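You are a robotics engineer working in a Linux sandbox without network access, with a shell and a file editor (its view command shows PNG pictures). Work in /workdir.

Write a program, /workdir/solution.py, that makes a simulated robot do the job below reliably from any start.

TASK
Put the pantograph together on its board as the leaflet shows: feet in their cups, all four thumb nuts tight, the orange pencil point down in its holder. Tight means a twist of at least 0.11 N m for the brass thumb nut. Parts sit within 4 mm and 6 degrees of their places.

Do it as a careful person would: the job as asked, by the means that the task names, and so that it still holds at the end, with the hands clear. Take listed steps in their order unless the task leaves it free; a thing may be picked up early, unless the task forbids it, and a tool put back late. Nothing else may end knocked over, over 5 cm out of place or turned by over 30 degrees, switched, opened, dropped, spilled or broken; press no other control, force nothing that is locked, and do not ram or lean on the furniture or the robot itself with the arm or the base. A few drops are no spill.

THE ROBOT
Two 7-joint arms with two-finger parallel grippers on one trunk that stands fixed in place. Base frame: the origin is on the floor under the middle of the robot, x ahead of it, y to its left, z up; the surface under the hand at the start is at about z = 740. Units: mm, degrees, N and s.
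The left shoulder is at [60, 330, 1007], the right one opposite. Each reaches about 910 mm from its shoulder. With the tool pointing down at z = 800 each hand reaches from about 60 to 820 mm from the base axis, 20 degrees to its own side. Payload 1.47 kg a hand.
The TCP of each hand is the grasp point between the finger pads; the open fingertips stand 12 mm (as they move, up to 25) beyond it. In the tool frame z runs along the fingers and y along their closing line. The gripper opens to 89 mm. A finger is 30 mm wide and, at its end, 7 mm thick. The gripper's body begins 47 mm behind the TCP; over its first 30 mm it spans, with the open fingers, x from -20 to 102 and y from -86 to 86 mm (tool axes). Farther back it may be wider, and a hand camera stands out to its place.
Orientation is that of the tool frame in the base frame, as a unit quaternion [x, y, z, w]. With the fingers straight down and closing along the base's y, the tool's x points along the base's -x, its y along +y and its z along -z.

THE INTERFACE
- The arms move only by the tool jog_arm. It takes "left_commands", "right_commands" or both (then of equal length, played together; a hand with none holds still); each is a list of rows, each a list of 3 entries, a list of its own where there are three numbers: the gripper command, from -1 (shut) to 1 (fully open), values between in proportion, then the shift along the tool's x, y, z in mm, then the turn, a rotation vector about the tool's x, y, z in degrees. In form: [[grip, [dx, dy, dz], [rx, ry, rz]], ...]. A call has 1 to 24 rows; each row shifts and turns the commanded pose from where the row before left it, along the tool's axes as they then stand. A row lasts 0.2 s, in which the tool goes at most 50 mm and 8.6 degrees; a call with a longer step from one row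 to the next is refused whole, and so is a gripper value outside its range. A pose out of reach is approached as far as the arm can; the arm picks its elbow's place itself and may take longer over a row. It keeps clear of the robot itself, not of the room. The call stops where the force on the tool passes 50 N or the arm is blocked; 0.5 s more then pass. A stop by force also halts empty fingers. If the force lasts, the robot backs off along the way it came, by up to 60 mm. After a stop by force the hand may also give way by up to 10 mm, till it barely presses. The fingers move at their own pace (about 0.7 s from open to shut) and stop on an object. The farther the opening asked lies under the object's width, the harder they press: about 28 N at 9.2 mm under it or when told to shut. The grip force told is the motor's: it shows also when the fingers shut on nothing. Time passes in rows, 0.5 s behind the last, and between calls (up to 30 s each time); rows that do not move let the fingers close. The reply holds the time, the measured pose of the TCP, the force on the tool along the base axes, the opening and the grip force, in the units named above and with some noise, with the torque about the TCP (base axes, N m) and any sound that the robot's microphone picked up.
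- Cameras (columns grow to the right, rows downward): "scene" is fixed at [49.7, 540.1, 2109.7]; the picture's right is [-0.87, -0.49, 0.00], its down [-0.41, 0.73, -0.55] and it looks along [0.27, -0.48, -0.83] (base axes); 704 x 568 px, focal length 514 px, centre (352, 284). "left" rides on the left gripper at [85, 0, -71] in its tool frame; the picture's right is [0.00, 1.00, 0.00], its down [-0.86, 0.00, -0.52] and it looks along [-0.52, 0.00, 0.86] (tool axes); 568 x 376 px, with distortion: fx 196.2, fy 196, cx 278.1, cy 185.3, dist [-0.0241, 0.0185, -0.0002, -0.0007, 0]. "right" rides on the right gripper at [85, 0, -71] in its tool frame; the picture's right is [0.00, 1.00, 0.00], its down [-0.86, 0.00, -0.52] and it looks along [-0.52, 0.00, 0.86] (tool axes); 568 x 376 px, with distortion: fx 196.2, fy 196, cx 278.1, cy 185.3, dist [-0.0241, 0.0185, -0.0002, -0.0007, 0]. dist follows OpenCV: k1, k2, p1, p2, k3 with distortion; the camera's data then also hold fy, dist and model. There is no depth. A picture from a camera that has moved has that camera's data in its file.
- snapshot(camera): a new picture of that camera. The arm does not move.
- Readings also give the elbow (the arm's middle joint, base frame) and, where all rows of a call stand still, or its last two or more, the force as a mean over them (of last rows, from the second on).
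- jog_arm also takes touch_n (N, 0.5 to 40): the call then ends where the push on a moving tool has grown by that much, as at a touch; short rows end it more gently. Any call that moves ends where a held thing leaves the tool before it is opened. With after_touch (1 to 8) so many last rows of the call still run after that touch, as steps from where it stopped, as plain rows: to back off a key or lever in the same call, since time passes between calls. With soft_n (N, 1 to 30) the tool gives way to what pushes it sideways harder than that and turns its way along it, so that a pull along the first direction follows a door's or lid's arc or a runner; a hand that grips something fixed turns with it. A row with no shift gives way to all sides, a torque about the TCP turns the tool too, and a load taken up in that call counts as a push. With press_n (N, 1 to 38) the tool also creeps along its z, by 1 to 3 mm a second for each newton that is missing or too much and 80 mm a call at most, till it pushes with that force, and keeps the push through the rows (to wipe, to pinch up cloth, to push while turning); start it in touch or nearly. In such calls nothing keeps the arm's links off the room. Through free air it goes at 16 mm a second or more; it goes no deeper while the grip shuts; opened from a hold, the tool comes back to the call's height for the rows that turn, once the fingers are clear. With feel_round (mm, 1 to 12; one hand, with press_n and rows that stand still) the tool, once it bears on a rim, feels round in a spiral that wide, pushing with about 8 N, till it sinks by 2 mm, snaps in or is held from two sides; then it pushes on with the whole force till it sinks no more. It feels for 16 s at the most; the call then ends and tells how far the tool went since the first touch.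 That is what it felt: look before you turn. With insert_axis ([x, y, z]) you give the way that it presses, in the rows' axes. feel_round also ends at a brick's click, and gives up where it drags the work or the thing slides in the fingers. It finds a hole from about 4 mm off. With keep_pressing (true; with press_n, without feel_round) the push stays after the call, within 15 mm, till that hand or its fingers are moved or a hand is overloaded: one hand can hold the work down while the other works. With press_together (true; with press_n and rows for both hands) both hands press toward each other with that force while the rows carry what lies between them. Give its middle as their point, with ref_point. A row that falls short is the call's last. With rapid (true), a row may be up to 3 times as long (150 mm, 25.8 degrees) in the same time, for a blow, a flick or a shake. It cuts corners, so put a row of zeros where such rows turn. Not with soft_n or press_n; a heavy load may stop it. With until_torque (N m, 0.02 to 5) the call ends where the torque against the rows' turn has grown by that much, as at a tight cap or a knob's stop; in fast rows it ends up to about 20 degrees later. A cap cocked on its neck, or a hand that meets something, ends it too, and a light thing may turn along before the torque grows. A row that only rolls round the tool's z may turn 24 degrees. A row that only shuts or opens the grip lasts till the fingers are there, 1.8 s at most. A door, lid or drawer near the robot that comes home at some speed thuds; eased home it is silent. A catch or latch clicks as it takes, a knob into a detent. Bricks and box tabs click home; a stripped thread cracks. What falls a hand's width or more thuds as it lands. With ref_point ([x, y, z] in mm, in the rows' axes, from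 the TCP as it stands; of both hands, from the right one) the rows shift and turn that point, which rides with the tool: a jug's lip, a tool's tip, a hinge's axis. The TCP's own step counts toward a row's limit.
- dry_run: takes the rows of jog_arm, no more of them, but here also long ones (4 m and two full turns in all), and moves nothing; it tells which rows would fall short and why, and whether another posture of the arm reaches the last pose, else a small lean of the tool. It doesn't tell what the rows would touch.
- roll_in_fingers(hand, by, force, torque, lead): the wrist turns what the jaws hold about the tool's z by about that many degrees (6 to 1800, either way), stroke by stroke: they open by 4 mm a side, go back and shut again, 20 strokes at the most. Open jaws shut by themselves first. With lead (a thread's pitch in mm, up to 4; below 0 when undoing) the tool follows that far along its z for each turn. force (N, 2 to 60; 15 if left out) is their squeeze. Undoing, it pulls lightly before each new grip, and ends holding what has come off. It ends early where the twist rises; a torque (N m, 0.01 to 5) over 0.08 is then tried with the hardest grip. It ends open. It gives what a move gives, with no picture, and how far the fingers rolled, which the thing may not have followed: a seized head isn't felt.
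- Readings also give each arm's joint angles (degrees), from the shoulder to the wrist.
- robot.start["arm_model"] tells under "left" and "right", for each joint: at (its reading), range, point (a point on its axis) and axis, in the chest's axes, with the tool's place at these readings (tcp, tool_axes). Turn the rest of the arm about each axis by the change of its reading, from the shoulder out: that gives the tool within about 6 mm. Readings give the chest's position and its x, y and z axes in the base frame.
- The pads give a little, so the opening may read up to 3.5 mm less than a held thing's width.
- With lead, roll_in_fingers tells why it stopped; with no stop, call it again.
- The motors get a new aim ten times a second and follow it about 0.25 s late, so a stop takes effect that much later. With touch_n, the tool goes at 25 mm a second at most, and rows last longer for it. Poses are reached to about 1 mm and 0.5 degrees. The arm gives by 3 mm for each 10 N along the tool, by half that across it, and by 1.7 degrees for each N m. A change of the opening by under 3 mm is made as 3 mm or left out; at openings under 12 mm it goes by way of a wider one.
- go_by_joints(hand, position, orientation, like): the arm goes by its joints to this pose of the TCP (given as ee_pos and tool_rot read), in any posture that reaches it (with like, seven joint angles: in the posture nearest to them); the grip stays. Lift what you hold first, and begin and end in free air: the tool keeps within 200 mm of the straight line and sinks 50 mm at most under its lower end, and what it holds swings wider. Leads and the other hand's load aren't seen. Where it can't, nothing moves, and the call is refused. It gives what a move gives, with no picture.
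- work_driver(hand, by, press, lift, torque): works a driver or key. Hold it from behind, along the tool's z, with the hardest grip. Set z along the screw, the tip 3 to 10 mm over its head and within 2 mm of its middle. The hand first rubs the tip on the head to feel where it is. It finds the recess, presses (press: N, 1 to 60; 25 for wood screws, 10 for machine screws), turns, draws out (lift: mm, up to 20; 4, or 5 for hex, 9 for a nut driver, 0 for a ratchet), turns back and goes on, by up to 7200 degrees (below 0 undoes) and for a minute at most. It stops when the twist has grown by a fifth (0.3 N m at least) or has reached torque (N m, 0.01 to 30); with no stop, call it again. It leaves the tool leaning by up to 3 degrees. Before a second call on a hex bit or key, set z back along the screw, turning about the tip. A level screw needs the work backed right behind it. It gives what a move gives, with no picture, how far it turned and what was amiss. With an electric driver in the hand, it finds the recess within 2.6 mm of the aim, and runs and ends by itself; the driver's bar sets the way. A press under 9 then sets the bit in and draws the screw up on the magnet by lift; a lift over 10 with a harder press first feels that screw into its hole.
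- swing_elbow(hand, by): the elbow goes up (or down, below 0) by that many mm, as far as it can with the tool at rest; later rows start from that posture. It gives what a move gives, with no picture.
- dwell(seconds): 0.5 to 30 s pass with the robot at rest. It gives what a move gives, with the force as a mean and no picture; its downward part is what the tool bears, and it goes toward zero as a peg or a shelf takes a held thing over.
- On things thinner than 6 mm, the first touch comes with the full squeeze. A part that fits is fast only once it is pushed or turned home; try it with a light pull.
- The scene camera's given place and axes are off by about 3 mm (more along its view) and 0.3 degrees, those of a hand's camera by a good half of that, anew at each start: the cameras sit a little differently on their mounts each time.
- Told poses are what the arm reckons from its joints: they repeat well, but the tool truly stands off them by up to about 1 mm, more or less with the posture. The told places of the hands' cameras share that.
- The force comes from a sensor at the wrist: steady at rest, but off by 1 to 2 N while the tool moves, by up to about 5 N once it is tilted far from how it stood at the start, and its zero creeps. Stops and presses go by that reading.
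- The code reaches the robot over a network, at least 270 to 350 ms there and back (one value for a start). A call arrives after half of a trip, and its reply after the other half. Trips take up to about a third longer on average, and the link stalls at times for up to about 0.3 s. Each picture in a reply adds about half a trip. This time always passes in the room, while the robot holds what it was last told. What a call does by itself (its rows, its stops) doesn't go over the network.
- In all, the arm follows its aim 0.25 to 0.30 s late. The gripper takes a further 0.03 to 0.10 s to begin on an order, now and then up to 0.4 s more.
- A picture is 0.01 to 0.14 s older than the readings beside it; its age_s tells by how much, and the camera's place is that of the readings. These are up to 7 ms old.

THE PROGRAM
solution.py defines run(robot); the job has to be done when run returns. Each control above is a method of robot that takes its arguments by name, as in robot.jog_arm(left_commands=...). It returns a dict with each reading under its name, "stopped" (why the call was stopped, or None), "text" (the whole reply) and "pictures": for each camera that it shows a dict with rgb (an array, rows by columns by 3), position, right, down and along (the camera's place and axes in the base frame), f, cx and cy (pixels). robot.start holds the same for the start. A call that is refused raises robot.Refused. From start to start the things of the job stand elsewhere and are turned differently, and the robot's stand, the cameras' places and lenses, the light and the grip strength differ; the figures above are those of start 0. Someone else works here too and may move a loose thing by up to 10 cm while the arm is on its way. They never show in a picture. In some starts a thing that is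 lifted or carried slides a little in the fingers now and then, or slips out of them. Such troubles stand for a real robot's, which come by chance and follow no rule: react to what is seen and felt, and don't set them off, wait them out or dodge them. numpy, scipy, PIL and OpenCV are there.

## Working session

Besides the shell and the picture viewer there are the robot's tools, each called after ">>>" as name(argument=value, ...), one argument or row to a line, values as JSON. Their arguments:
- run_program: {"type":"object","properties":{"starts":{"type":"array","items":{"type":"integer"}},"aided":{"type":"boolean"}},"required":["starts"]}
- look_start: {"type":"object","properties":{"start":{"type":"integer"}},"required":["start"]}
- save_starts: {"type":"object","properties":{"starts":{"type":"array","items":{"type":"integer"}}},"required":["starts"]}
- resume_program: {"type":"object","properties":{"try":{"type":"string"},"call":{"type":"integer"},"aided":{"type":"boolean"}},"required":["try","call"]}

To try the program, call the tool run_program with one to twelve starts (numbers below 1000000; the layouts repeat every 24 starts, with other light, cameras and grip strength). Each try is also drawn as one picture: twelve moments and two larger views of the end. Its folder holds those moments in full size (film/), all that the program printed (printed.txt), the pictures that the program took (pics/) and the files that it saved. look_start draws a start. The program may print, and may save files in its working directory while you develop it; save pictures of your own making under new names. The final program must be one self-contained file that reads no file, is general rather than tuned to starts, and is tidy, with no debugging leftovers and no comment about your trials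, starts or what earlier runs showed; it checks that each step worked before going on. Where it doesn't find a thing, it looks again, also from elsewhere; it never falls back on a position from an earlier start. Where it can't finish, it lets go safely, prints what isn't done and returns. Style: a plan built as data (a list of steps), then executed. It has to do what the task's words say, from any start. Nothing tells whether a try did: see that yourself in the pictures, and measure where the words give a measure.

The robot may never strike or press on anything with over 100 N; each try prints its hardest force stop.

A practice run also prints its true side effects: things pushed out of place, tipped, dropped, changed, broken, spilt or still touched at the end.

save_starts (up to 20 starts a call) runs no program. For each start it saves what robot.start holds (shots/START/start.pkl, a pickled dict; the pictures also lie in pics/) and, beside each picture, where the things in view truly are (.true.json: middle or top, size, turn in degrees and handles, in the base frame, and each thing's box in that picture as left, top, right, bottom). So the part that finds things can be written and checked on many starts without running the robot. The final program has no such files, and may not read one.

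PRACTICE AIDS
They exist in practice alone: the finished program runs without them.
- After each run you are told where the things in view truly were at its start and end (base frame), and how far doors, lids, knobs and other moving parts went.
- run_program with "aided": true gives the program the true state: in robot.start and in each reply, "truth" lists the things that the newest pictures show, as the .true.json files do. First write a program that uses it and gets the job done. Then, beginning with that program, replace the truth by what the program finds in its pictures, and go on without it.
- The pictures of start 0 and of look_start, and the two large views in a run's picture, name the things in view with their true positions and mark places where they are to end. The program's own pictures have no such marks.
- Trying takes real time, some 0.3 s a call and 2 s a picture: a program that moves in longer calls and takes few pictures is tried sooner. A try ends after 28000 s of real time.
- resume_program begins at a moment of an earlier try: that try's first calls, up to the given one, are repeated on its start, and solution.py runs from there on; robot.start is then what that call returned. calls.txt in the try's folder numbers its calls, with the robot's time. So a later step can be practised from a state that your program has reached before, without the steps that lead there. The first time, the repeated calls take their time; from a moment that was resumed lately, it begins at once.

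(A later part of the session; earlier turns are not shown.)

>>> run_program(
  starts=[18,21,4,13,0,22,8,19],
)

```text
start 18: the program ran to its end; ended at 2494 s after 1145 calls; force stops 0; side effects: none; picture: runs/026_start18/film.png
truly, at the start (base frame, mm): pantograph board middle [677.0, 79.0, 760.0], turned 1.0 degrees; red pantograph bar middle [648.0, 353.0, 768.0], turned -6.0 degrees; green pantograph bar middle [685.0, 288.0, 768.0], turned -20.0 degrees; blue pantograph bar middle [685.0, -200.0, 770.0], turned 0.0 degrees; yellow pantograph bar middle [685.0, -260.0, 773.0], turned 0.0 degrees; jumbo pencil middle [664.0, 412.0, 801.0], turned -96.0 degrees; brass thumb nut middle [747.0, -320.0, 757.0], turned -4.0 degrees; brass thumb nut middle [600.0, -358.0, 752.0], turned 92.0 degrees; brass thumb nut middle [796.0, -381.0, 748.0], turned -19.0 degrees; brass thumb nut middle [658.0, -379.0, 748.0], turned 134.0 degrees; lower bar board middle [648.0, 353.0, 765.0], turned -96.0 degrees
truly, at the end (base frame, mm): pantograph board middle [677.0, 79.0, 760.0], turned 1.0 degrees; red pantograph bar middle [585.0, 97.0, 771.0], turned 49.0 degrees; green pantograph bar middle [697.0, 59.0, 771.0], turned 49.0 degrees; blue pantograph bar middle [732.0, 100.0, 772.0], turned -47.0 degrees; yellow pantograph bar middle [623.0, 57.0, 775.0], turned -46.0 degrees; jumbo pencil middle [806.0, 20.0, 804.0], turned 173.0 degrees; brass thumb nut middle [585.0, 97.0, 786.0], turned -13.0 degrees; brass thumb nut middle [657.0, 180.0, 786.0], turned -88.0 degrees; brass thumb nut middle [732.0, 100.0, 786.0], turned -27.0 degrees; brass thumb nut middle [661.0, 17.0, 786.0], turned -127.0 degrees; lower bar board middle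 [648.0, 353.0, 765.0], turned -96.0 degrees; upper bar board middle [685.0, -260.0, 755.0], turned -90.0 degrees

start 21: the program ran to its end; ended at 1222 s after 611 calls; force stops 0; side effects: none; picture: runs/026_start21/film.png
truly, at the start (base frame, mm): pantograph board middle [684.0, -100.0, 760.0], turned 0.0 degrees; red pantograph bar middle [693.0, 266.0, 768.0], turned -11.0 degrees; green pantograph bar middle [699.0, 188.0, 764.0], turned -162.0 degrees; blue pantograph bar middle [693.0, -290.0, 770.0], turned -3.0 degrees; yellow pantograph bar middle [690.0, -350.0, 773.0], turned -3.0 degrees; brass thumb nut middle [746.0, -465.0, 748.0], turned -59.0 degrees; brass thumb nut middle [632.0, -464.0, 748.0], turned -19.0 degrees; brass thumb nut middle [790.0, -354.0, 757.0], turned -158.0 degrees; brass thumb nut middle [604.0, -353.0, 757.0], turned 28.0 degrees
truly, at the end (base frame, mm): pantograph board middle [684.0, -100.0, 760.0], turned 0.0 degrees; red pantograph bar middle [593.0, -80.0, 771.0], turned 48.0 degrees; green pantograph bar middle [703.0, -122.0, 771.0], turned 48.0 degrees; blue pantograph bar middle [740.0, -81.0, 772.0], turned -48.0 degrees; yellow pantograph bar middle [630.0, -121.0, 775.0], turned -48.0 degrees; jumbo pencil middle [714.0, 324.0, 801.0], turned -101.0 degrees; brass thumb nut middle [746.0, -465.0, 748.0], turned -59.0 degrees; brass thumb nut middle [632.0, -464.0, 748.0], turned -19.0 degrees; brass thumb nut middle [593.0, -80.0, 786.0], turned -106.0 degrees; upper bar board middle [690.0, -350.0, 755.0], turned -93.0 degrees; lower bar board middle [693.0, 266.0, 765.0], turned -101.0 degrees
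7 the right hand did not get to [ 740. -467.  814.]: None

start 4: the program ran to its end; ended at 3026 s after 1623 calls; force stops 0; side effects: none; picture: runs/026_start4/film.png
truly, at the start (base frame, mm): pantograph board middle [694.0, 7.0, 760.0], turned -92.0 degrees; red pantograph bar middle [604.0, 392.0, 768.0], turned 2.0 degrees; green pantograph bar middle [662.0, 237.0, 759.0], turned 8.0 degrees; blue pantograph bar middle [692.0, -243.0, 770.0], turned 2.0 degrees; yellow pantograph bar middle [650.0, -299.0, 773.0], turned 0.0 degrees; jumbo pencil middle [676.0, 430.0, 801.0], turned -91.0 degrees; brass thumb nut middle [547.0, -336.0, 757.0], turned -64.0 degrees; brass thumb nut middle [799.0, -316.0, 750.0], turned 158.0 degrees; brass thumb nut middle [551.0, -408.0, 748.0], turned -97.0 degrees; brass thumb nut middle [651.0, -321.0, 757.0], turned 92.0 degrees; upper bar board middle [650.0, -299.0, 755.0], turned -90.0 degrees
truly, at the end (base frame, mm): pantograph board middle [691.0, 6.0, 760.0], turned -92.0 degrees; red pantograph bar middle [714.0, 97.0, 771.0], turned -44.0 degrees; green pantograph bar middle [670.0, -12.0, 771.0], turned -44.0 degrees; blue pantograph bar middle [709.0, -50.0, 772.0], turned -140.0 degrees; yellow pantograph bar middle [672.0, 61.0, 775.0], turned 40.0 degrees; jumbo pencil middle [626.0, -123.0, 804.0], turned 92.0 degrees; brass thumb nut middle [793.0, 21.0, 786.0], turned -179.0 degrees; brass thumb nut middle [709.0, -51.0, 786.0], turned -136.0 degrees; brass thumb nut middle [630.0, 26.0, 786.0], turned 162.0 degrees; brass thumb nut middle [714.0, 97.0, 786.0], turned 174.0 degrees; lower bar board middle [665.0, 370.0, 765.0], turned -91.0 degrees; upper bar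 board middle [650.0, -299.0, 755.0], turned -90.0 degrees

start 13: the program ran to its end; ended at 2573 s after 1391 calls; force stops 0; side effects: none; picture: runs/026_start13/film.png
truly, at the start (base frame, mm): pantograph board middle [695.0, -43.0, 760.0], turned -94.0 degrees; red pantograph bar middle [711.0, 321.0, 768.0], turned 14.0 degrees; green pantograph bar middle [725.0, 263.0, 768.0], turned 14.0 degrees; blue pantograph bar middle [682.0, -296.0, 770.0], turned 1.0 degrees; yellow pantograph bar middle [683.0, -356.0, 773.0], turned 1.0 degrees; jumbo pencil middle [706.0, 382.0, 801.0], turned -76.0 degrees; brass thumb nut middle [607.0, -445.0, 757.0], turned -25.0 degrees; brass thumb nut middle [778.0, -393.0, 757.0], turned -157.0 degrees; brass thumb nut middle [600.0, -394.0, 757.0], turned -54.0 degrees; brass thumb nut middle [834.0, -413.0, 752.0], turned -92.0 degrees; upper bar board middle [683.0, -356.0, 755.0], turned -89.0 degrees
truly, at the end (base frame, mm): pantograph board middle [694.0, -42.0, 760.0], turned -94.0 degrees; red pantograph bar middle [720.0, 48.0, 771.0], turned -46.0 degrees; green pantograph bar middle [672.0, -59.0, 771.0], turned -46.0 degrees; blue pantograph bar middle [710.0, -99.0, 772.0], turned -142.0 degrees; yellow pantograph bar middle [677.0, 14.0, 775.0], turned 38.0 degrees; jumbo pencil middle [706.0, 382.0, 801.0], turned -76.0 degrees; brass thumb nut middle [720.0, 48.0, 786.0], turned 166.0 degrees; brass thumb nut middle [634.0, -20.0, 786.0], turned 164.0 degrees; brass thumb nut middle [797.0, -31.0, 786.0], turned 88.0 degrees; upper bar board middle [683.0, -356.0, 755.0], turned -89.0 degrees; lower bar board middle [711.0, 321.0, 765.0], turned -76.0 degrees
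11 no hand can get a useful grip on the thumb nut

start 0: the program ran to its end; ended at 2745 s after 1352 calls; force stops 0; side effects: none; picture: runs/026_start0/film.png
truly, at the start (base frame, mm): pantograph board middle [738.0, 100.0, 760.0], turned -91.0 degrees; red pantograph bar middle [696.0, 461.0, 768.0], turned 4.0 degrees; green pantograph bar middle [617.0, 381.0, 764.0], turned 33.0 degrees; blue pantograph bar middle [735.0, -150.0, 770.0], turned 0.0 degrees; yellow pantograph bar middle [735.0, -210.0, 773.0], turned 0.0 degrees; jumbo pencil middle [701.0, 522.0, 801.0], turned -86.0 degrees; brass thumb nut middle [647.0, -332.0, 748.0], turned -113.0 degrees; brass thumb nut middle [693.0, -251.0, 757.0], turned 158.0 degrees; brass thumb nut middle [601.0, -195.0, 757.0], turned 61.0 degrees; brass thumb nut middle [850.0, -215.0, 757.0], turned -167.0 degrees; upper bar board middle [735.0, -210.0, 755.0], turned -90.0 degrees
truly, at the end (base frame, mm): pantograph board middle [736.0, 99.0, 760.0], turned -92.0 degrees; red pantograph bar middle [758.0, 190.0, 771.0], turned -43.0 degrees; green pantograph bar middle [715.0, 81.0, 771.0], turned -44.0 degrees; blue pantograph bar middle [755.0, 42.0, 772.0], turned -139.0 degrees; yellow pantograph bar middle [717.0, 154.0, 775.0], turned 41.0 degrees; jumbo pencil middle [671.0, -30.0, 804.0], turned 155.0 degrees; brass thumb nut middle [754.0, 43.0, 786.0], turned -22.0 degrees; brass thumb nut middle [675.0, 119.0, 786.0], turned -123.0 degrees; brass thumb nut middle [838.0, 114.0, 786.0], turned 109.0 degrees; brass thumb nut middle [758.0, 190.0, 786.0], turned 142.0 degrees; lower bar board middle [696.0, 461.0, 765.0], turned -86.0 degrees; upper bar board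 middle [735.0, -210.0, 755.0], turned -90.0 degrees

start 22: the program ran to its end; ended at 1945 s after 1145 calls; force stops 0; side effects: none; picture: runs/026_start22/film.png
truly, at the start (base frame, mm): pantograph board middle [674.0, 63.0, 760.0], turned -84.0 degrees; red pantograph bar middle [669.0, 402.0, 768.0], turned 8.0 degrees; green pantograph bar middle [678.0, 345.0, 768.0], turned -162.0 degrees; blue pantograph bar middle [665.0, -203.0, 770.0], turned 6.0 degrees; yellow pantograph bar middle [672.0, -263.0, 773.0], turned 6.0 degrees; jumbo pencil middle [669.0, 464.0, 801.0], turned -82.0 degrees; brass thumb nut middle [554.0, -342.0, 757.0], turned -161.0 degrees; brass thumb nut middle [652.0, -364.0, 752.0], turned -155.0 degrees; brass thumb nut middle [819.0, -245.0, 751.0], turned -136.0 degrees; brass thumb nut middle [764.0, -261.0, 757.0], turned 152.0 degrees; lower bar board middle [669.0, 402.0, 765.0], turned -82.0 degrees; upper bar board middle [672.0, -263.0, 755.0], turned -84.0 degrees
truly, at the end (base frame, mm): pantograph board middle [674.0, 63.0, 760.0], turned -84.0 degrees; red pantograph bar middle [683.0, 156.0, 771.0], turned -36.0 degrees; green pantograph bar middle [655.0, 40.0, 773.0], turned 145.0 degrees; blue pantograph bar middle [665.0, -203.0, 770.0], turned 6.0 degrees; yellow pantograph bar middle [672.0, -263.0, 773.0], turned 6.0 degrees; brass thumb nut middle [554.0, -342.0, 757.0], turned -161.0 degrees; brass thumb nut middle [652.0, -364.0, 752.0], turned -155.0 degrees; brass thumb nut middle [764.0, -261.0, 757.0], turned 152.0 degrees; lower bar board middle [669.0, 402.0, 765.0], turned -82.0 degrees; upper bar board middle [672.0, -263.0, 755.0], turned -84.0 degrees
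2 the green bar does not go down in its place

start 8: the program ran to its end; ended at 2483 s after 1177 calls; force stops 0; side effects: none; picture: runs/026_start8/film.png
truly, at the start (base frame, mm): pantograph board middle [707.0, 47.0, 760.0], turned -88.0 degrees; red pantograph bar middle [700.0, 388.0, 768.0], turned 1.0 degrees; green pantograph bar middle [766.0, 276.0, 759.0], turned 175.0 degrees; blue pantograph bar middle [671.0, -198.0, 770.0], turned 1.0 degrees; yellow pantograph bar middle [672.0, -258.0, 773.0], turned 1.0 degrees; jumbo pencil middle [708.0, 449.0, 801.0], turned -89.0 degrees; brass thumb nut middle [827.0, -382.0, 748.0], turned -175.0 degrees; brass thumb nut middle [628.0, -358.0, 750.0], turned 51.0 degrees; brass thumb nut middle [586.0, -256.0, 757.0], turned -43.0 degrees; brass thumb nut middle [583.0, -305.0, 757.0], turned -141.0 degrees; upper bar board middle [672.0, -258.0, 755.0], turned -89.0 degrees
truly, at the end (base frame, mm): pantograph board middle [708.0, 46.0, 760.0], turned -88.0 degrees; red pantograph bar middle [724.0, 138.0, 771.0], turned -40.0 degrees; green pantograph bar middle [687.0, 26.0, 771.0], turned -40.0 degrees; blue pantograph bar middle [730.0, -9.0, 772.0], turned -135.0 degrees; yellow pantograph bar middle [684.0, 100.0, 775.0], turned 44.0 degrees; jumbo pencil middle [652.0, -86.0, 804.0], turned 107.0 degrees; brass thumb nut middle [730.0, -9.0, 786.0], turned 174.0 degrees; brass thumb nut middle [645.0, 61.0, 786.0], turned -144.0 degrees; brass thumb nut middle [724.0, 138.0, 786.0], turned -70.0 degrees; brass thumb nut middle [808.0, 68.0, 786.0], turned -148.0 degrees; lower bar board middle [700.0, 389.0, 765.0], turned -88.0 degrees; upper bar board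 middle [672.0, -258.0, 755.0], turned -89.0 degrees

start 19: the program ran to its end; ended at 1617 s after 928 calls; force stops 0; side effects: none; picture: runs/026_start19/film.png
truly, at the start (base frame, mm): pantograph board middle [686.0, -32.0, 760.0], turned 176.0 degrees; red pantograph bar middle [711.0, 353.0, 768.0], turned 5.0 degrees; green pantograph bar middle [689.0, 247.0, 764.0], turned 157.0 degrees; blue pantograph bar middle [685.0, -250.0, 770.0], turned 0.0 degrees; yellow pantograph bar middle [685.0, -310.0, 773.0], turned 0.0 degrees; jumbo pencil middle [715.0, 414.0, 801.0], turned -85.0 degrees; brass thumb nut middle [822.0, -424.0, 748.0], turned 75.0 degrees; brass thumb nut middle [724.0, -387.0, 757.0], turned 146.0 degrees; brass thumb nut middle [589.0, -339.0, 757.0], turned 88.0 degrees; brass thumb nut middle [535.0, -364.0, 752.0], turned 90.0 degrees; upper bar board middle [685.0, -310.0, 755.0], turned -90.0 degrees
truly, at the end (base frame, mm): pantograph board middle [683.0, -33.0, 760.0], turned 175.0 degrees; red pantograph bar middle [773.0, -60.0, 771.0], turned -137.0 degrees; green pantograph bar middle [666.0, -11.0, 771.0], turned -136.0 degrees; blue pantograph bar middle [626.0, -49.0, 772.0], turned 127.0 degrees; yellow pantograph bar middle [740.0, -17.0, 775.0], turned 128.0 degrees; lower bar board middle [711.0, 353.0, 765.0], turned -85.0 degrees; upper bar board middle [685.0, -310.0, 755.0], turned -90.0 degrees
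5 the nut does not go onto its stud
```

```bash
cd /workdir; for s in 18 21 4 13 0 22 8 19; do echo "== $s"; grep -E "STEP|RETRY|SOUND|JOINTS" runs/026_start$s/log.txt | cut -c1-170; done
```

```text
== 18
[121s c52 p16] STEP 0 find the board and the parts None 94.20
[267s c111 p28] STEP 1 set the red bar in its place None 208.20
[400s c165 p40] STEP 2 set the green bar in its place None 299.20
[548s c218 p49] STEP 3 set the blue bar in its place None 402.40
[692s c266 p58] STEP 4 set the yellow bar in its place None 494.00
[913s c341 p68] STEP 5 set a nut on the red bar's middle stud None 634.30
[1634s c440 p74] STEP 6 tighten the nut on the red bar's middle stud None 905.20
[1987s c551 p90] STEP 7 set a nut on the red bar's end stud None 1118.30
[2530s c656 p96] STEP 8 tighten the nut on the red bar's end stud None 1388.60
[2605s c711 p106] STEP 9 set a nut on the green bar's tracer stud None 1492.10
[3034s c812 p112] STEP 10 tighten the nut on the green bar's tracer stud None 1766.40
[3350s c945 p134] STEP 11 set a nut on the green bar's foot stud None 2023.10
[4006s c1062 p140] STEP 12 tighten the nut on the green bar's foot stud None 2321.90
[4048s c1085 p144] RETRY set the pencil in its holder the pencil is not in the fingers
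[4184s c1141 p154] STEP 13 set the pencil in its holder None 2483.20
== 21
[112s c49 p16] STEP 0 find the board and the parts None 85.20
[255s c103 p25] STEP 1 set the red bar in its place None 193.60
[528s c210 p44] STEP 2 set the green bar in its place None 388.10
[654s c260 p53] STEP 3 set the blue bar in its place None 477.40
[793s c308 p62] STEP 4 set the yellow bar in its place None 562.50
[971s c369 p75] STEP 5 set a nut on the red bar's middle stud None 677.10
[1643s c473 p81] STEP 6 tighten the nut on the red bar's middle stud None 937.20
[1818s c536 p94] RETRY set a nut on the red bar's end stud the pictures do not show it done
[1871s c557 p100] RETRY set a nut on the red bar's end stud no hand can get a useful grip on the thumb nut
[1908s c569 p103] RETRY set a nut on the red bar's end stud no hand can get a useful grip on the thumb nut
[1946s c581 p106] RETRY set a nut on the red bar's end stud no hand can get a useful grip on the thumb nut
[1983s c593 p109] RETRY set a nut on the red bar's end stud no hand can get a useful grip on the thumb nut
[2020s c605 p112] RETRY set a nut on the red bar's end stud no hand can get a useful grip on the thumb nut
[2032s c608 p112] RETRY set a nut on the red bar's end stud the right hand did not get to [ 740. -467.  814.]: None
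[2032s c608 p112] STEP 7 set a nut on the red bar's end stud the right hand did not get to [ 740. -467.  814.]: None 1214.40
== 4
[120s c52 p16] STEP 0 find the board and the parts None 91.50
[232s c97 p25] STEP 1 set the red bar in its place None 183.10
[359s c146 p34] STEP 2 set the green bar in its place None 268.30
[441s c179 p41] RETRY set the blue bar in its place no hand can get a useful grip on the blue bar
[573s c228 p50] STEP 3 set the blue bar in its place None 418.70
[690s c274 p59] STEP 4 set the yellow bar in its place None 499.70
[1294s c432 p72] RETRY set a nut on the red bar's middle stud the nut does not go onto its stud
[1335s c446 p75] RETRY set a nut on the red bar's middle stud the thumb nut is not to be found
[1535s c507 p85] STEP 5 set a nut on the red bar's middle stud None 924.40
[2160s c604 p91] STEP 6 tighten the nut on the red bar's middle stud None 1177.60
[2191s c616 p94] RETRY set a nut on the red bar's end stud the thumb nut is not to be found
[2386s c684 p104] STEP 7 set a nut on the red bar's end stud None 1327.20
[3826s c1201 p110] STEP 8 tighten the nut on the red bar's end stud None 2089.70
[3947s c1255 p120] STEP 9 set a nut on the green bar's tracer stud None 2190.90
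[4501s c1356 p126] STEP 10 tighten the nut on the green bar's tracer stud None 2453.80
[4653s c1440 p144] STEP 11 set a nut on the green bar's foot stud None 2604.80
[5267s c1573 p150] STEP 12 tighten the nut on the green bar's foot stud None 2922.50
[5357s c1619 p158] STEP 13 set the pencil in its holder None 3017.00
== 13
[118s c49 p16] STEP 0 find the board and the parts None 89.70
[245s c100 p25] STEP 1 set the red bar in its place None 190.70
[378s c149 p34] STEP 2 set the green bar in its place None 278.90
[519s c200 p43] STEP 3 set the blue bar in its place None 377.70
[639s c247 p52] STEP 4 set the yellow bar in its place None 461.60
[789s c300 p62] STEP 5 set a nut on the red bar's middle stud None 562.30
[2611s c698 p68] STEP 6 tighten the nut on the red bar's middle stud None 1184.70
[2848s c831 p90] STEP 7 set a nut on the red bar's end stud None 1440.10
[3568s c1011 p96] STEP 8 tighten the nut on the red bar's end stud None 1793.00
[3764s c1086 p106] STEP 9 set a nut on the green bar's tracer stud None 1927.90
[4218s c1184 p112] STEP 10 tighten the nut on the green bar's tracer stud None 2178.20
[4570s c1305 p119] RETRY set a nut on the green bar's foot stud the nut does not go onto its stud
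[4610s c1328 p125] RETRY set a nut on the green bar's foot stud no hand can get a useful grip on the thumb nut
[4631s c1340 p128] RETRY set a nut on the green bar's foot stud no hand can get a useful grip on the thumb nut
[4657s c1352 p131] RETRY set a nut on the green bar's foot stud no hand can get a useful grip on the thumb nut
[4684s c1364 p134] RETRY set a nut on the green bar's foot stud no hand can get a useful grip on the thumb nut
[4709s c1376 p137] RETRY set a nut on the green bar's foot stud no hand can get a useful grip on the thumb nut
[4733s c1388 p140] RETRY set a nut on the green bar's foot stud no hand can get a useful grip on the thumb nut
[4733s c1388 p140] STEP 11 set a nut on the green bar's foot stud no hand can get a useful grip on the thumb nut 2564.00
== 0
[123s c49 p16] STEP 0 find the board and the parts None 88.70
[239s c94 p25] STEP 1 set the red bar in its place None 180.20
[442s c167 p36] STEP 2 set the green bar in its place None 305.90
[648s c243 p50] STEP 3 set the blue bar in its place None 449.60
[794s c292 p59] STEP 4 set the yellow bar in its place None 543.50
[1107s c399 p78] RETRY set a nut on the red bar's middle stud the pictures do not show it done
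[1551s c537 p103] STEP 5 set a nut on the red bar's middle stud None 1009.20
[2386s c660 p109] STEP 6 tighten the nut on the red bar's middle stud None 1306.80
[2464s c718 p119] STEP 7 set a nut on the red bar's end stud None 1420.40
[3246s c926 p125] STEP 8 tighten the nut on the red bar's end stud None 1821.50
[3355s c983 p135] STEP 9 set a nut on the green bar's tracer stud None 1928.30
[3866s c1086 p141] STEP 10 tighten the nut on the green bar's tracer stud None 2195.10
[4001s c1146 p151] STEP 11 set a nut on the green bar's foot stud None 2306.50
[4741s c1299 p157] STEP 12 tighten the nut on the green bar's foot stud None 2637.60
[4847s c1348 p165] STEP 13 set the pencil in its holder None 2735.00
== 22
[76s c34 p11] RETRY find the board and the parts the right hand did not get to [654.  82. 912.]: None
[183s c88 p25] STEP 0 find the board and the parts None 160.20
[324s c136 p34] STEP 1 set the red bar in its place None 257.40
[803s c292 p54] RETRY set the green bar in its place the green bar does not go down in its place
[1325s c454 p74] RETRY set the green bar in its place the green bar does not go down in its place
[1843s c620 p94] RETRY set the green bar in its place the green bar does not go down in its place
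[2248s c747 p109] RETRY set the green bar in its place the green bar does not go down in its place
[2509s c880 p124] RETRY set the green bar in its place the green bar does not go down in its place
[2702s c1012 p139] RETRY set the green bar in its place the green bar does not go down in its place
[2944s c1141 p154] RETRY set the green bar in its place the green bar does not go down in its place
[2944s c1141 p154] STEP 2 set the green bar in its place the green bar does not go down in its place 1935.00
== 8
[120s c49 p16] STEP 0 find the board and the parts None 91.50
[326s c122 p27] STEP 1 set the red bar in its place None 231.50
[528s c198 p41] STEP 2 set the green bar in its place None 372.20
[737s c275 p55] STEP 3 set the blue bar in its place None 517.60
[880s c323 p64] STEP 4 set the yellow bar in its place None 607.70
[1074s c382 p74] STEP 5 set a nut on the red bar's middle stud None 720.80
[1811s c483 p80] STEP 6 tighten the nut on the red bar's middle stud None 985.90
[1994s c542 p90] STEP 7 set a nut on the red bar's end stud None 1102.70
[2714s c716 p96] STEP 8 tighten the nut on the red bar's end stud None 1467.20
[2933s c823 p112] STEP 9 set a nut on the green bar's tracer stud None 1667.10
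[3490s c925 p118] STEP 10 tighten the nut on the green bar's tracer stud None 1931.20
[3611s c976 p128] STEP 11 set a nut on the green bar's foot stud None 2032.70
[4444s c1123 p134] STEP 12 tighten the nut on the green bar's foot stud None 2369.30
[4565s c1170 p142] STEP 13 set the pencil in its holder None 2469.40
== 19
[125s c52 p16] STEP 0 find the board and the parts None 91.40
[337s c134 p30] STEP 1 set the red bar in its place None 250.00
[396s c156 p34] RETRY set the green bar in its place the left hand did not get to [639.   2. 817.]: stopped in row 8 (left hand): the held thing left the tool; the comman
[522s c210 p45] STEP 2 set the green bar in its place None 380.00
[662s c260 p54] STEP 3 set the blue bar in its place None 469.00
[883s c337 p68] STEP 4 set the yellow bar in its place None 606.60
[1554s c460 p75] RETRY set a nut on the red bar's middle stud the nut does not go onto its stud
[1596s c473 p78] RETRY set a nut on the red bar's middle stud the thumb nut is not to be found
[2432s c638 p91] RETRY set a nut on the red bar's middle stud the nut does not go onto its stud
[2464s c661 p97] RETRY set a nut on the red bar's middle stud the thumb nut is not to be found
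[2820s c779 p104] RETRY set a nut on the red bar's middle stud the nut does not go onto its stud
[2874s c802 p110] RETRY set a nut on the red bar's middle stud the thumb nut is not to be found
[3375s c923 p117] RETRY set a nut on the red bar's middle stud the nut does not go onto its stud
[3375s c923 p117] STEP 5 set a nut on the red bar's middle stud the nut does not go onto its stud 1606.30
```

```bash
cd /workdir && cat src/50_bench.py src/60_bars.py
```

```text
# ---------------------------------------------------------------- looking and handling

SURVEY = {"left": ((545, 420), (685, 400), (685, 130), (545, 110)),
          "right": ((535, -120), (685, -100), (695, -340), (535, -360))}
REST = {"left": Pose((550, 490, SAFE_HEIGHT), attitude(18, 5)), "right": Pose((550, -490, SAFE_HEIGHT), attitude(-18, 5))}
GAUGE_LOOKS = ((230, 80, 5), (230, 0, 0, 25), (230, -80, 5))
BAR_LOOKS = (((205, 75, 5), (205, -75, 5)), ((230, -45, 5), (230, 10, 0, 15), (230, 55, 5)))
NUT_LOOKS = (((155, 105, 0), (155, 0, 0), (155, -105, 0)), ((175, -70, 0), (175, 15, 0, 15), (175, 70, 0)))


def pad_way(tool):
    """The way out of a grip: as near to straight up as the plane of the pads allows."""
    return unit(UP - tool.R[:, 1] * tool.R[2, 1])


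def levelled(pose, pitch_limit, roll_limit):
    """The pose without such small tilts as a resting thing does not have."""
    yaw, pitch, roll = Rotation.from_matrix(pose.R).as_euler("ZYX", degrees=True)
    angles = [yaw, pitch * (abs(pitch) > pitch_limit), roll * (abs(roll) > roll_limit)]
    return Pose(pose.p, Rotation.from_euler("ZYX", angles, degrees=True).as_matrix())


def resting(pose, views, relief):
    """A nut's pose, set square on the ground where the pictures and the ground allow no other way to lie."""
    heights = relief.height(ring(12.0, 0.0) + pose.p, relief.top).clip(TABLE)
    for tilt, height in ((0.0, 10.0), (180.0, 6.0)):
        if abs(pose.tilt - tilt) < (25.0 if np.ptp(heights) < 1.0 else 9.0):
            ground = min(heights, key=lambda ground: abs(ground + height - pose.p[2]))
            if abs(ground + height - pose.p[2]) < 3.0:
                return fit(NUT, Pose((*pose.p[:2], ground + height), turn([tilt, 0, 0])), views, (2, 2, 0, 0, 0, 0))[0]
    return pose


class Bench:
    """The two arms, and what is known of the things on the table."""

    def __init__(self, robot):
        self.arms = {side: Arm(robot, side) for side in SHOULDER}
        self.parked = set()
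        self.backdrop = np.full(FIELD.shape[:2], TABLE + 140.0, np.float32)
        self.board, self.trays, self.nuts, self.fitted = Thing(BOARD), [], [], {}
        self.parts = {kind: Thing(kind) for kind in (RED, GREEN, BLUE, YELLOW, PENCIL)}
        self.things, self.seated = {BOARD: self.board, **self.parts}, {self.board}
        self.chance = np.random.default_rng(0)

    def where(self, kind):
        return self.things[kind].pose

    def movables(self, *but):
        return [thing for thing in [*self.parts.values(), *self.nuts] if thing.pose and thing not in but]

    def relief(self, *but):
        return Relief([self.board] * bool(self.board.pose) + self.trays + self.movables(*but), self.backdrop)

    def park(self, side):
        if side not in self.parked:
            self.arms[side].travel(REST[side], self.relief())
            self.parked.add(side)

    def arm(self, side):
        """That arm, with the other one out of its way."""
        self.park("left" if side == "right" else "right")
        self.parked.discard(side)
        return self.arms[side]

    def nearer(self, point):
        """The hand to look at a point with: the one at work, unless the other is much nearer."""
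        return min(SHOULDER, key=lambda side: np.linalg.norm(point - SHOULDER[side]) + 60.0 * (side in self.parked))

    def look_from(self, side, point, stands):
        """Pictures of a point, one from each stand as `Arm.facing` takes it."""
        arm, relief, views = self.arm(side), self.relief(), []
        if arm.asked < 89.0:
            arm.grip(89.0)
        for stand in stands:
            tool = arm.facing(point, *stand)
            lack = 15.0 - relief.gap(stack([tool]), np.vstack(hand_points(89)), relief.wide)[0]
            arm.travel(eased(side, tool.raised(max(0.0, lack))), relief)
            views.append(arm.look())
        return views

    def sweep(self):
        """Pictures of the whole table, by hand."""
        pictures = {side: [] for side in SURVEY}
        for side, stops in SURVEY.items():
            self.park(side)
            arm = self.arm(side)
            arm.grip(89.0)
            for x, y in stops:
                arm.jump(Pose((x, y, SAFE_HEIGHT + 5.0), attitude(0.0, CAMERA_TILT)))
                pictures[side].append(arm.look())
        return pictures

    def survey(self, doubt):
        """Finds the board, gauges each camera's seat on it, and finds all the rest."""
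        for side, arm in self.arms.items():
            arm.jump(REST[side])
            self.parked.add(side)
        pictures = self.sweep()
        views = pictures["left"] + pictures["right"]
        board = find_board(views)
        if board is None:
            raise Trouble("the board is not to be seen")
        for side in ("right", "left"):
            own = pictures[side] + self.look_from(side, board([-30, 0, 0]), GAUGE_LOOKS)
            board, _, seat = fit(BOARD, board, own, (3, 3, 0.3, 0, 0, 1), (6, 4, 3, 2, 1.5), (2, 2, 3, 0.25, 0.25, 0.25))
            self.arms[side].mount = self.arms[side].mount @ seat
        self.board.pose = board
        self.trays = find_trays(views, board)
        for kind, thing in self.parts.items():
            thing.pose = find_pencil(views) if kind is PENCIL else find_bar(kind, views)
        self.backdrop = find_backdrop(views, board)
        self.nuts += [Thing(NUT, Pose(spot)) for spot in self.loose_nut_spots(views)]

    def surveyed(self, look):
        return self.board.pose is not None

    def board_shift(self, views):
        """The move from where the board, with all that sits on it, is thought to be to where pictures show it; None if they don't."""
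        board = self.board.pose
        pieces = [Piece((board.inverse() @ thing.pose)(piece.points), piece.tone) for thing in self.seated for piece in thing.kind.solids]
        plain = [piece for piece in pieces if piece.tone not in ("other", "brass")]
        whole = Kind("pantograph", plain, [piece for piece in pieces if piece not in plain])
        views = [view.without(self.movables(*self.seated)) for view in views]
        pose, share = fit(whole, board, views, (6, 6, 1.5, 0, 0, 1.5), (12, 8, 5, 3, 2, 1.5))
        return flat(*pose.p[:2], BOARD_TOP, pose.yaw) @ board.inverse() if share > 0.35 else None

    def inspect(self, point, stands):
        """Pictures of a point on the board. The board slides easily, so its place is taken anew from them."""
        views = self.look_from(self.nearer(point), point, stands)
        shift = self.board_shift(views)
        note("inspect", shift and shift(point) - point, shift and shift.yaw)
        if shift and np.linalg.norm(shift(point) - point) > 1.2:
            for thing in self.seated:
                thing.pose = shift @ thing.pose
        return views

    def loose_nut(self, near, taken, doubt):
        """A nut that is on no stud yet, the nearer to that point the better."""
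        if not any(nut.pose and nut not in taken for nut in self.nuts):
            self.nuts += [Thing(NUT, Pose(spot)) for spot in self.loose_nut_spots(sum(self.sweep().values(), []))]
        loose = [nut for nut in self.nuts if nut.pose and nut not in taken][:4 - len(taken)]
        if not loose:
            raise Trouble("no loose nut is to be seen")
        return min(loose, key=lambda nut: np.linalg.norm(nut.pose.p - near) + 100.0 * doubt * self.chance.random())

    def loose_nut_spots(self, views):
        """Places on the table that look like a nut and are none of the known things."""
        known = self.movables() + [Thing(SOCKET, self.trays[0].pose)]
        spots = nut_spots([view.without(known) for view in views])
        relief = Relief([], self.backdrop)
        return [spot for spot in spots if relief.height(spot, relief.top) < TABLE + 30.0
                and all(np.linalg.norm((spot - nut.pose.p)[:2]) > 20.0 for nut in known if nut.kind is NUT)]

    def search(self, thing, views):
        """The thing's pose in these pictures, if they show it."""
        if thing.kind is PENCIL:
            return find_pencil(views)
        if thing.kind is not NUT:
            pose = find_bar(thing.kind, views)
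            return pose and levelled(pose, 2.0, 10.0)
        last, thing.pose = thing.pose.p, None
        spot = min(self.loose_nut_spots(views), key=lambda spot: np.linalg.norm(spot - last), default=None)
        if spot is None or np.linalg.norm(spot - last) > 130.0:
            return None
        if np.linalg.norm(spot - last) > 45.0:
            return Pose(spot)
        views = [view.without(self.movables()) for view in views]
        pose = find_nut(views, spot)
        return pose and resting(pose, views, self.relief())

    def locate(self, thing):
        """Finds a thing anew: where it was last seen, else anywhere on the table. Gives the close pictures."""
        for look in (0, 0, 1):
            if not thing.pose and thing.kind is not NUT:
                thing.pose = self.search(thing, sum(self.sweep().values(), []))
            if thing.pose:
                middle = thing.pose(thing.kind.corners).mean(0)
                views = self.look_from(self.nearer(middle), middle, (NUT_LOOKS if thing.kind is NUT else BAR_LOOKS)[look])
                thing.pose = self.search(thing, views)
                if thing.pose and np.linalg.norm(thing.pose(thing.kind.corners).mean(0) - middle) < 30.0:
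                    return views
        raise Trouble(f"the {thing.kind.name} is not to be found")

    def reach(self, arm, thing, grip, opening, views, others):
        """Puts the open fingers round a thing, after a last look from close by in which `others` may hide it."""
        kind, tool = thing.kind, thing.pose @ grip
        arm.grip(opening)
        arm.travel(tool.shifted(40.0 * pad_way(tool)), self.relief())
        close = arm.look().without(others)
        if fit(kind, thing.pose, [close], (2, 2, 1, 1, 1, 1))[1] < 0.4:
            raise Trouble(f"the {kind.name} is no longer where it was")
        slack = (2, 2, 1, 0, 0.3, 1) if kind.half else (2, 2, 0.5, 0, 0, 0)
        thing.pose, _ = fit(kind, thing.pose, [close] * 2 + [view.without(others) for view in views], slack)
        tool = thing.pose @ grip
        above = tool.shifted(28.0 * pad_way(tool))
        arm.settle(above, 0.5)
        if not arm.move(arm.aim.shifted(tool.p - above.p), 5.0, touch_n=4.0) and np.linalg.norm(arm.tool.p - tool.p) > 1.5:
            raise Trouble(f"something is in the way of the fingers at the {kind.name}")
        arm.settle(tool, 0.5, 1)

    def pick(self, thing, side, number, tool, views):
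        """Takes a thing with that grip; gives its pose in the tool's frame."""
        arm, grips, kind = self.arm(side), GRIPS[thing.kind], thing.kind
        thing.pose = tool @ grips.tools[number].inverse()
        self.reach(arm, thing, grips.tools[number], grips.openings[number], views, self.movables(thing))
        held = arm.tool.inverse() @ thing.pose
        if abs(arm.grip(0.0) - grips.widths[number]) > 2.0:
            raise Trouble(f"the fingers did not close on the {kind.name} as they should")
        if not arm.move(arm.aim.raised(grips.lift), 6.0):
            raise Trouble(f"the {kind.name} did not come up: {arm.reply['stopped']}")
        return self.in_hand(arm, thing, squared(kind, held), [arm.look()])

    def in_hand(self, arm, thing, held, views):
        """The pose of the held thing in the tool's frame, as pictures show it."""
        views = [view.from_tool() for view in views]
        slack = np.array([3, 0.3, 1.5, 0.2, 1, 0.1] if thing.kind.half else [0.8, 0.4, 1.5, 0, 2, 0])
        if abs(held.R[1, 1]) < 0.7:
            slack = slack[[0, 2, 1, 3, 5, 4]]
        pose, support = fit(thing.kind, held, views, slack, (4, 3, 2, 1.5, 1.5))
        if support < 0.65:
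            guesses = [held.shifted(-arm.tool.R[2] * [slid, 0, slid]) for slid in (0, 3, 6)]
            guesses += [held.shifted([slid, 0, 0]) for slid in (-8, 8)]
            guesses += [held.turned([0, angle, 0], np.array([0, 0, 18.0])) for angle in (-8, 8)]
            other, better = best_fit(thing.kind, guesses, views, slack * (5.0 if thing.kind.half else 1.5))
            if better > support + 0.1:
                pose, support = other, better
        thing.pose = arm.tool @ pose
        if support < 0.35 or arm.opening < 3.0:
            raise Trouble(f"the {thing.kind.name} is not in the fingers")
        return pose

    def carry(self, arm, thing, held, pose):
        try:
            arm.travel(pose @ held.inverse(), self.relief(thing), [held(thing.kind.points)])
        finally:
            thing.pose = arm.tool @ held

    def let_go(self, arm, opening):
        arm.grip(opening)
        arm.move(arm.aim.shifted(30.0 * pad_way(arm.tool)), 10.0, touch_n=8.0)

    def put_down(self, arm, thing, held, pose, opening):
        self.carry(arm, thing, held, pose.raised(14.0))
        held = self.in_hand(arm, thing, held, [arm.look()])
        tool = pose @ held.inverse()
        arm.move(tool.raised(8.0))
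        arm.move(tool.raised(-1.0), 1.5, touch_n=2.5)
        thing.pose = arm.tool @ held
        self.let_go(arm, opening)

    def fetch(self, thing, wanted, doubt):
        """Gets a thing into a hand with one of the wanted grips, putting it down for a new grip if need be.

        Gives the arm, the grip's number and the thing's pose in the tool's frame. The more `doubt`,
        the more the choice strays from the grip that looks best.
        """
        grips = GRIPS[thing.kind]
        for _ in range(5):
            views = self.locate(thing)
            relief = self.relief(thing)
            costs, tools = {}, {}
            for side in SHOULDER:
                costs[side], tools[side] = grips.costs(side, thing.pose, relief)
                costs[side] += doubt * self.chance.random(len(grips.prices))
            cost, side = min(((costs[side] + wanted[side]).min(), side) for side in SHOULDER)
            number, place = (costs[side] + wanted[side]).argmin(), None
            if thing.kind is NUT and thing.pose.tilt > 0.1:
                cost = np.inf
            if cost > RELAY_PRICE:
                relay = grips.relay(relief, costs, wanted)
                if relay[0] + RELAY_PRICE < cost:
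                    cost, side, number, place = relay
            if not np.isfinite(cost):
                raise Trouble(f"no hand can get a useful grip on the {thing.kind.name}")
            held = self.pick(thing, side, number, tools[side][number], views)
            if place is None:
                return self.arms[side], number, held
            self.put_down(self.arms[side], thing, held, place, grips.openings[number])
        raise Trouble(f"the {thing.kind.name} does not come to lie as it should")

    def fetch_for(self, thing, place, doubt):
        """Fetches a thing with a grip that can set it in that place; gives also the tool's pose there."""
        grips = GRIPS[thing.kind]
        options = {side: grips.costs(side, place, self.relief(thing)) for side in SHOULDER}
        arm, number, held = self.fetch(thing, {side: cost + grips.prices for side, (cost, _) in options.items()}, doubt)
        return arm, number, held, options[arm.side][1][number]

    def recover(self):
        """Sets down whatever a hand holds and lifts it clear."""
        for side, arm in self.arms.items():
            if side not in self.parked:
                if arm.asked < 1.0 and arm.opening > 3.0:
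                    arm.move(arm.aim.raised(TABLE + 20.0 - arm.aim.p[2]), 4.0, touch_n=3.0)
                self.let_go(arm, max(arm.asked, arm.opening + 14.0))


RELAY_PRICE = 5.0


def squared(kind, held):
    """A thing's pose in the tool's frame once the pads have centred it and turned it parallel to them."""
    if kind.half:
        axis = held.R[:, 1 + np.argmax(abs(held.R[1, 1:]))]
        goal = np.array([0.0, np.sign(axis[1]), 0.0])
    else:
        axis = held.R[:, 2]
        goal = unit(axis * [1.0, 0.0, 1.0])
    return Pose(held.p * [1.0, 0.0, 1.0], turn(np.degrees(np.cross(axis, goal))) @ held.R)


# ---------------------------------------------------------------- the bars

def spanning(first, second, offset=0.0):
    """The pose of a level bar with two of its points over these; `offset` is their middle along it."""
    return Pose((first + second) / 2.0, turn(UP * bearing(second - first))) @ Pose([-offset, 0.0, 0.0])


def bar_place(kind, where):
    """Where a bar belongs, going by what it is to rest on; `where` gives the pose of a kind of thing."""
    if kind in (RED, GREEN):
        board = where(BOARD)
        return spanning(*board([PIVOT, APEX] if kind is RED else [TRACER, BLUE_JOINT])).raised(17.0)
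    red, green = where(RED), where(GREEN)
    if kind is BLUE:
        return spanning(red([110, 0, 0]), green([55, 0, 0]), -55.0).raised(6.0)
    return spanning(green([-55, 0, 0]), red([0, 0, 0])).raised(6.0)


def misfit(kind, pose, place):
    """How far the worse end of a bar is from its place: sideways, and in height."""
    ends = box((12.0 - kind.half, kind.half - 12.0), (0,), (0,))
    way = -1 if kind is YELLOW and pose.R[:, 0] @ place.R[:, 0] < 0 else 1
    miss = pose(ends)[::way] - place(ends)
    return np.linalg.norm(miss[:, :2], axis=1).max(), abs(miss[:, 2]).max()


def sighted(bench, thing, views, carried=lambda view: []):
    """Where these pictures show a thing whose place is known, with their own small error."""
    shown = [view.without(bench.movables(thing) + carried(view)) for view in views]
    pose, share = fit(thing.kind, thing.pose, shown, (1.5, 1.5, 1.5, 0, 0, 0.3), (3, 2, 1.5, 1.5))
    return pose if share > 0.4 else thing.pose


def bar_seated(bench, kind, look):
    thing = bench.parts[kind]
    views = bench.inspect(bar_place(kind, bench.where).p, BAR_LOOKS[look])
    place = bar_place(kind, bench.where)
    board = sighted(bench, bench.board, views)
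    above = [bench.parts[other] for other in (BLUE, YELLOW) if other is not kind] + bench.nuts
    way = spun(UP * 180.0 * (place.R[:, 0] @ thing.pose.R[:, 0] < 0))
    pose, share = best_fit(kind, [place @ way, thing.pose], [view.without(above) for view in views], (3, 3, 3, 2, 3, 2))
    thing.pose = bench.board.pose @ board.inverse() @ pose
    aside, high = misfit(kind, thing.pose, place)
    note("check", kind.name, share, aside, high, place.inverse()(thing.pose(box((12.0 - kind.half, kind.half - 12.0), (0,), (0,)))).ravel(), board.p - bench.board.pose.p)
    if share < 0.4 or aside > 3.5 or high > (2.0 if kind in (RED, GREEN) else 4.0):
        return False
    thing.pose = flat(*thing.pose.p[:2], place.p[2], thing.pose.yaw)
    bench.seated.add(thing)
    return True


def seat_bar(bench, kind, doubt):
    thing, grips = bench.parts[kind], GRIPS[kind]
    place = bar_place(kind, bench.where)
    arm, number, held, tool = bench.fetch_for(thing, place, doubt)
    if (tool @ held).R[:, 0] @ place.R[:, 0] < 0:
        held = held @ spun(UP * 180.0)
    clear = 3.0 + {RED: 15.0, GREEN: 3.0, BLUE: 18.0, YELLOW: 18.0}[kind]
    views = []
    for aside in (-30.0, 30.0):
        bench.carry(arm, thing, held, (place @ Pose([0.0, aside, 0.0])).raised(clear + 22.0))
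        views.append(arm.look())
    held = bench.in_hand(arm, thing, held, views)
    place = bar_place(kind, lambda other: sighted(bench, bench.things[other], views, lambda view: [Thing(kind, view.tool @ held)]))
    arm.move((place @ held.inverse()).raised(clear + 22.0))
    for offset in search_pattern(1.3):
        tool = (place @ held.inverse()).shifted(place.R @ offset)
        arm.settle(tool.raised(clear))
        left = arm.lower(tool.p[2] - 2.0)
        f = arm.force, arm.torque
        held = bench.in_hand(arm, thing, held, [arm.look()])
        note("seat", kind.name, offset, left - 2.0, misfit(kind, thing.pose, place), arm.tool.p - tool.p, *f)
        if misfit(kind, thing.pose, place)[1] < min(4.0, clear - 3.6):
            break
        arm.move(arm.aim.raised(clear + 4.0), 4.0)
    else:
        raise Trouble(f"the {kind.name} does not go down in its place")
    bench.let_go(arm, grips.openings[number])
```

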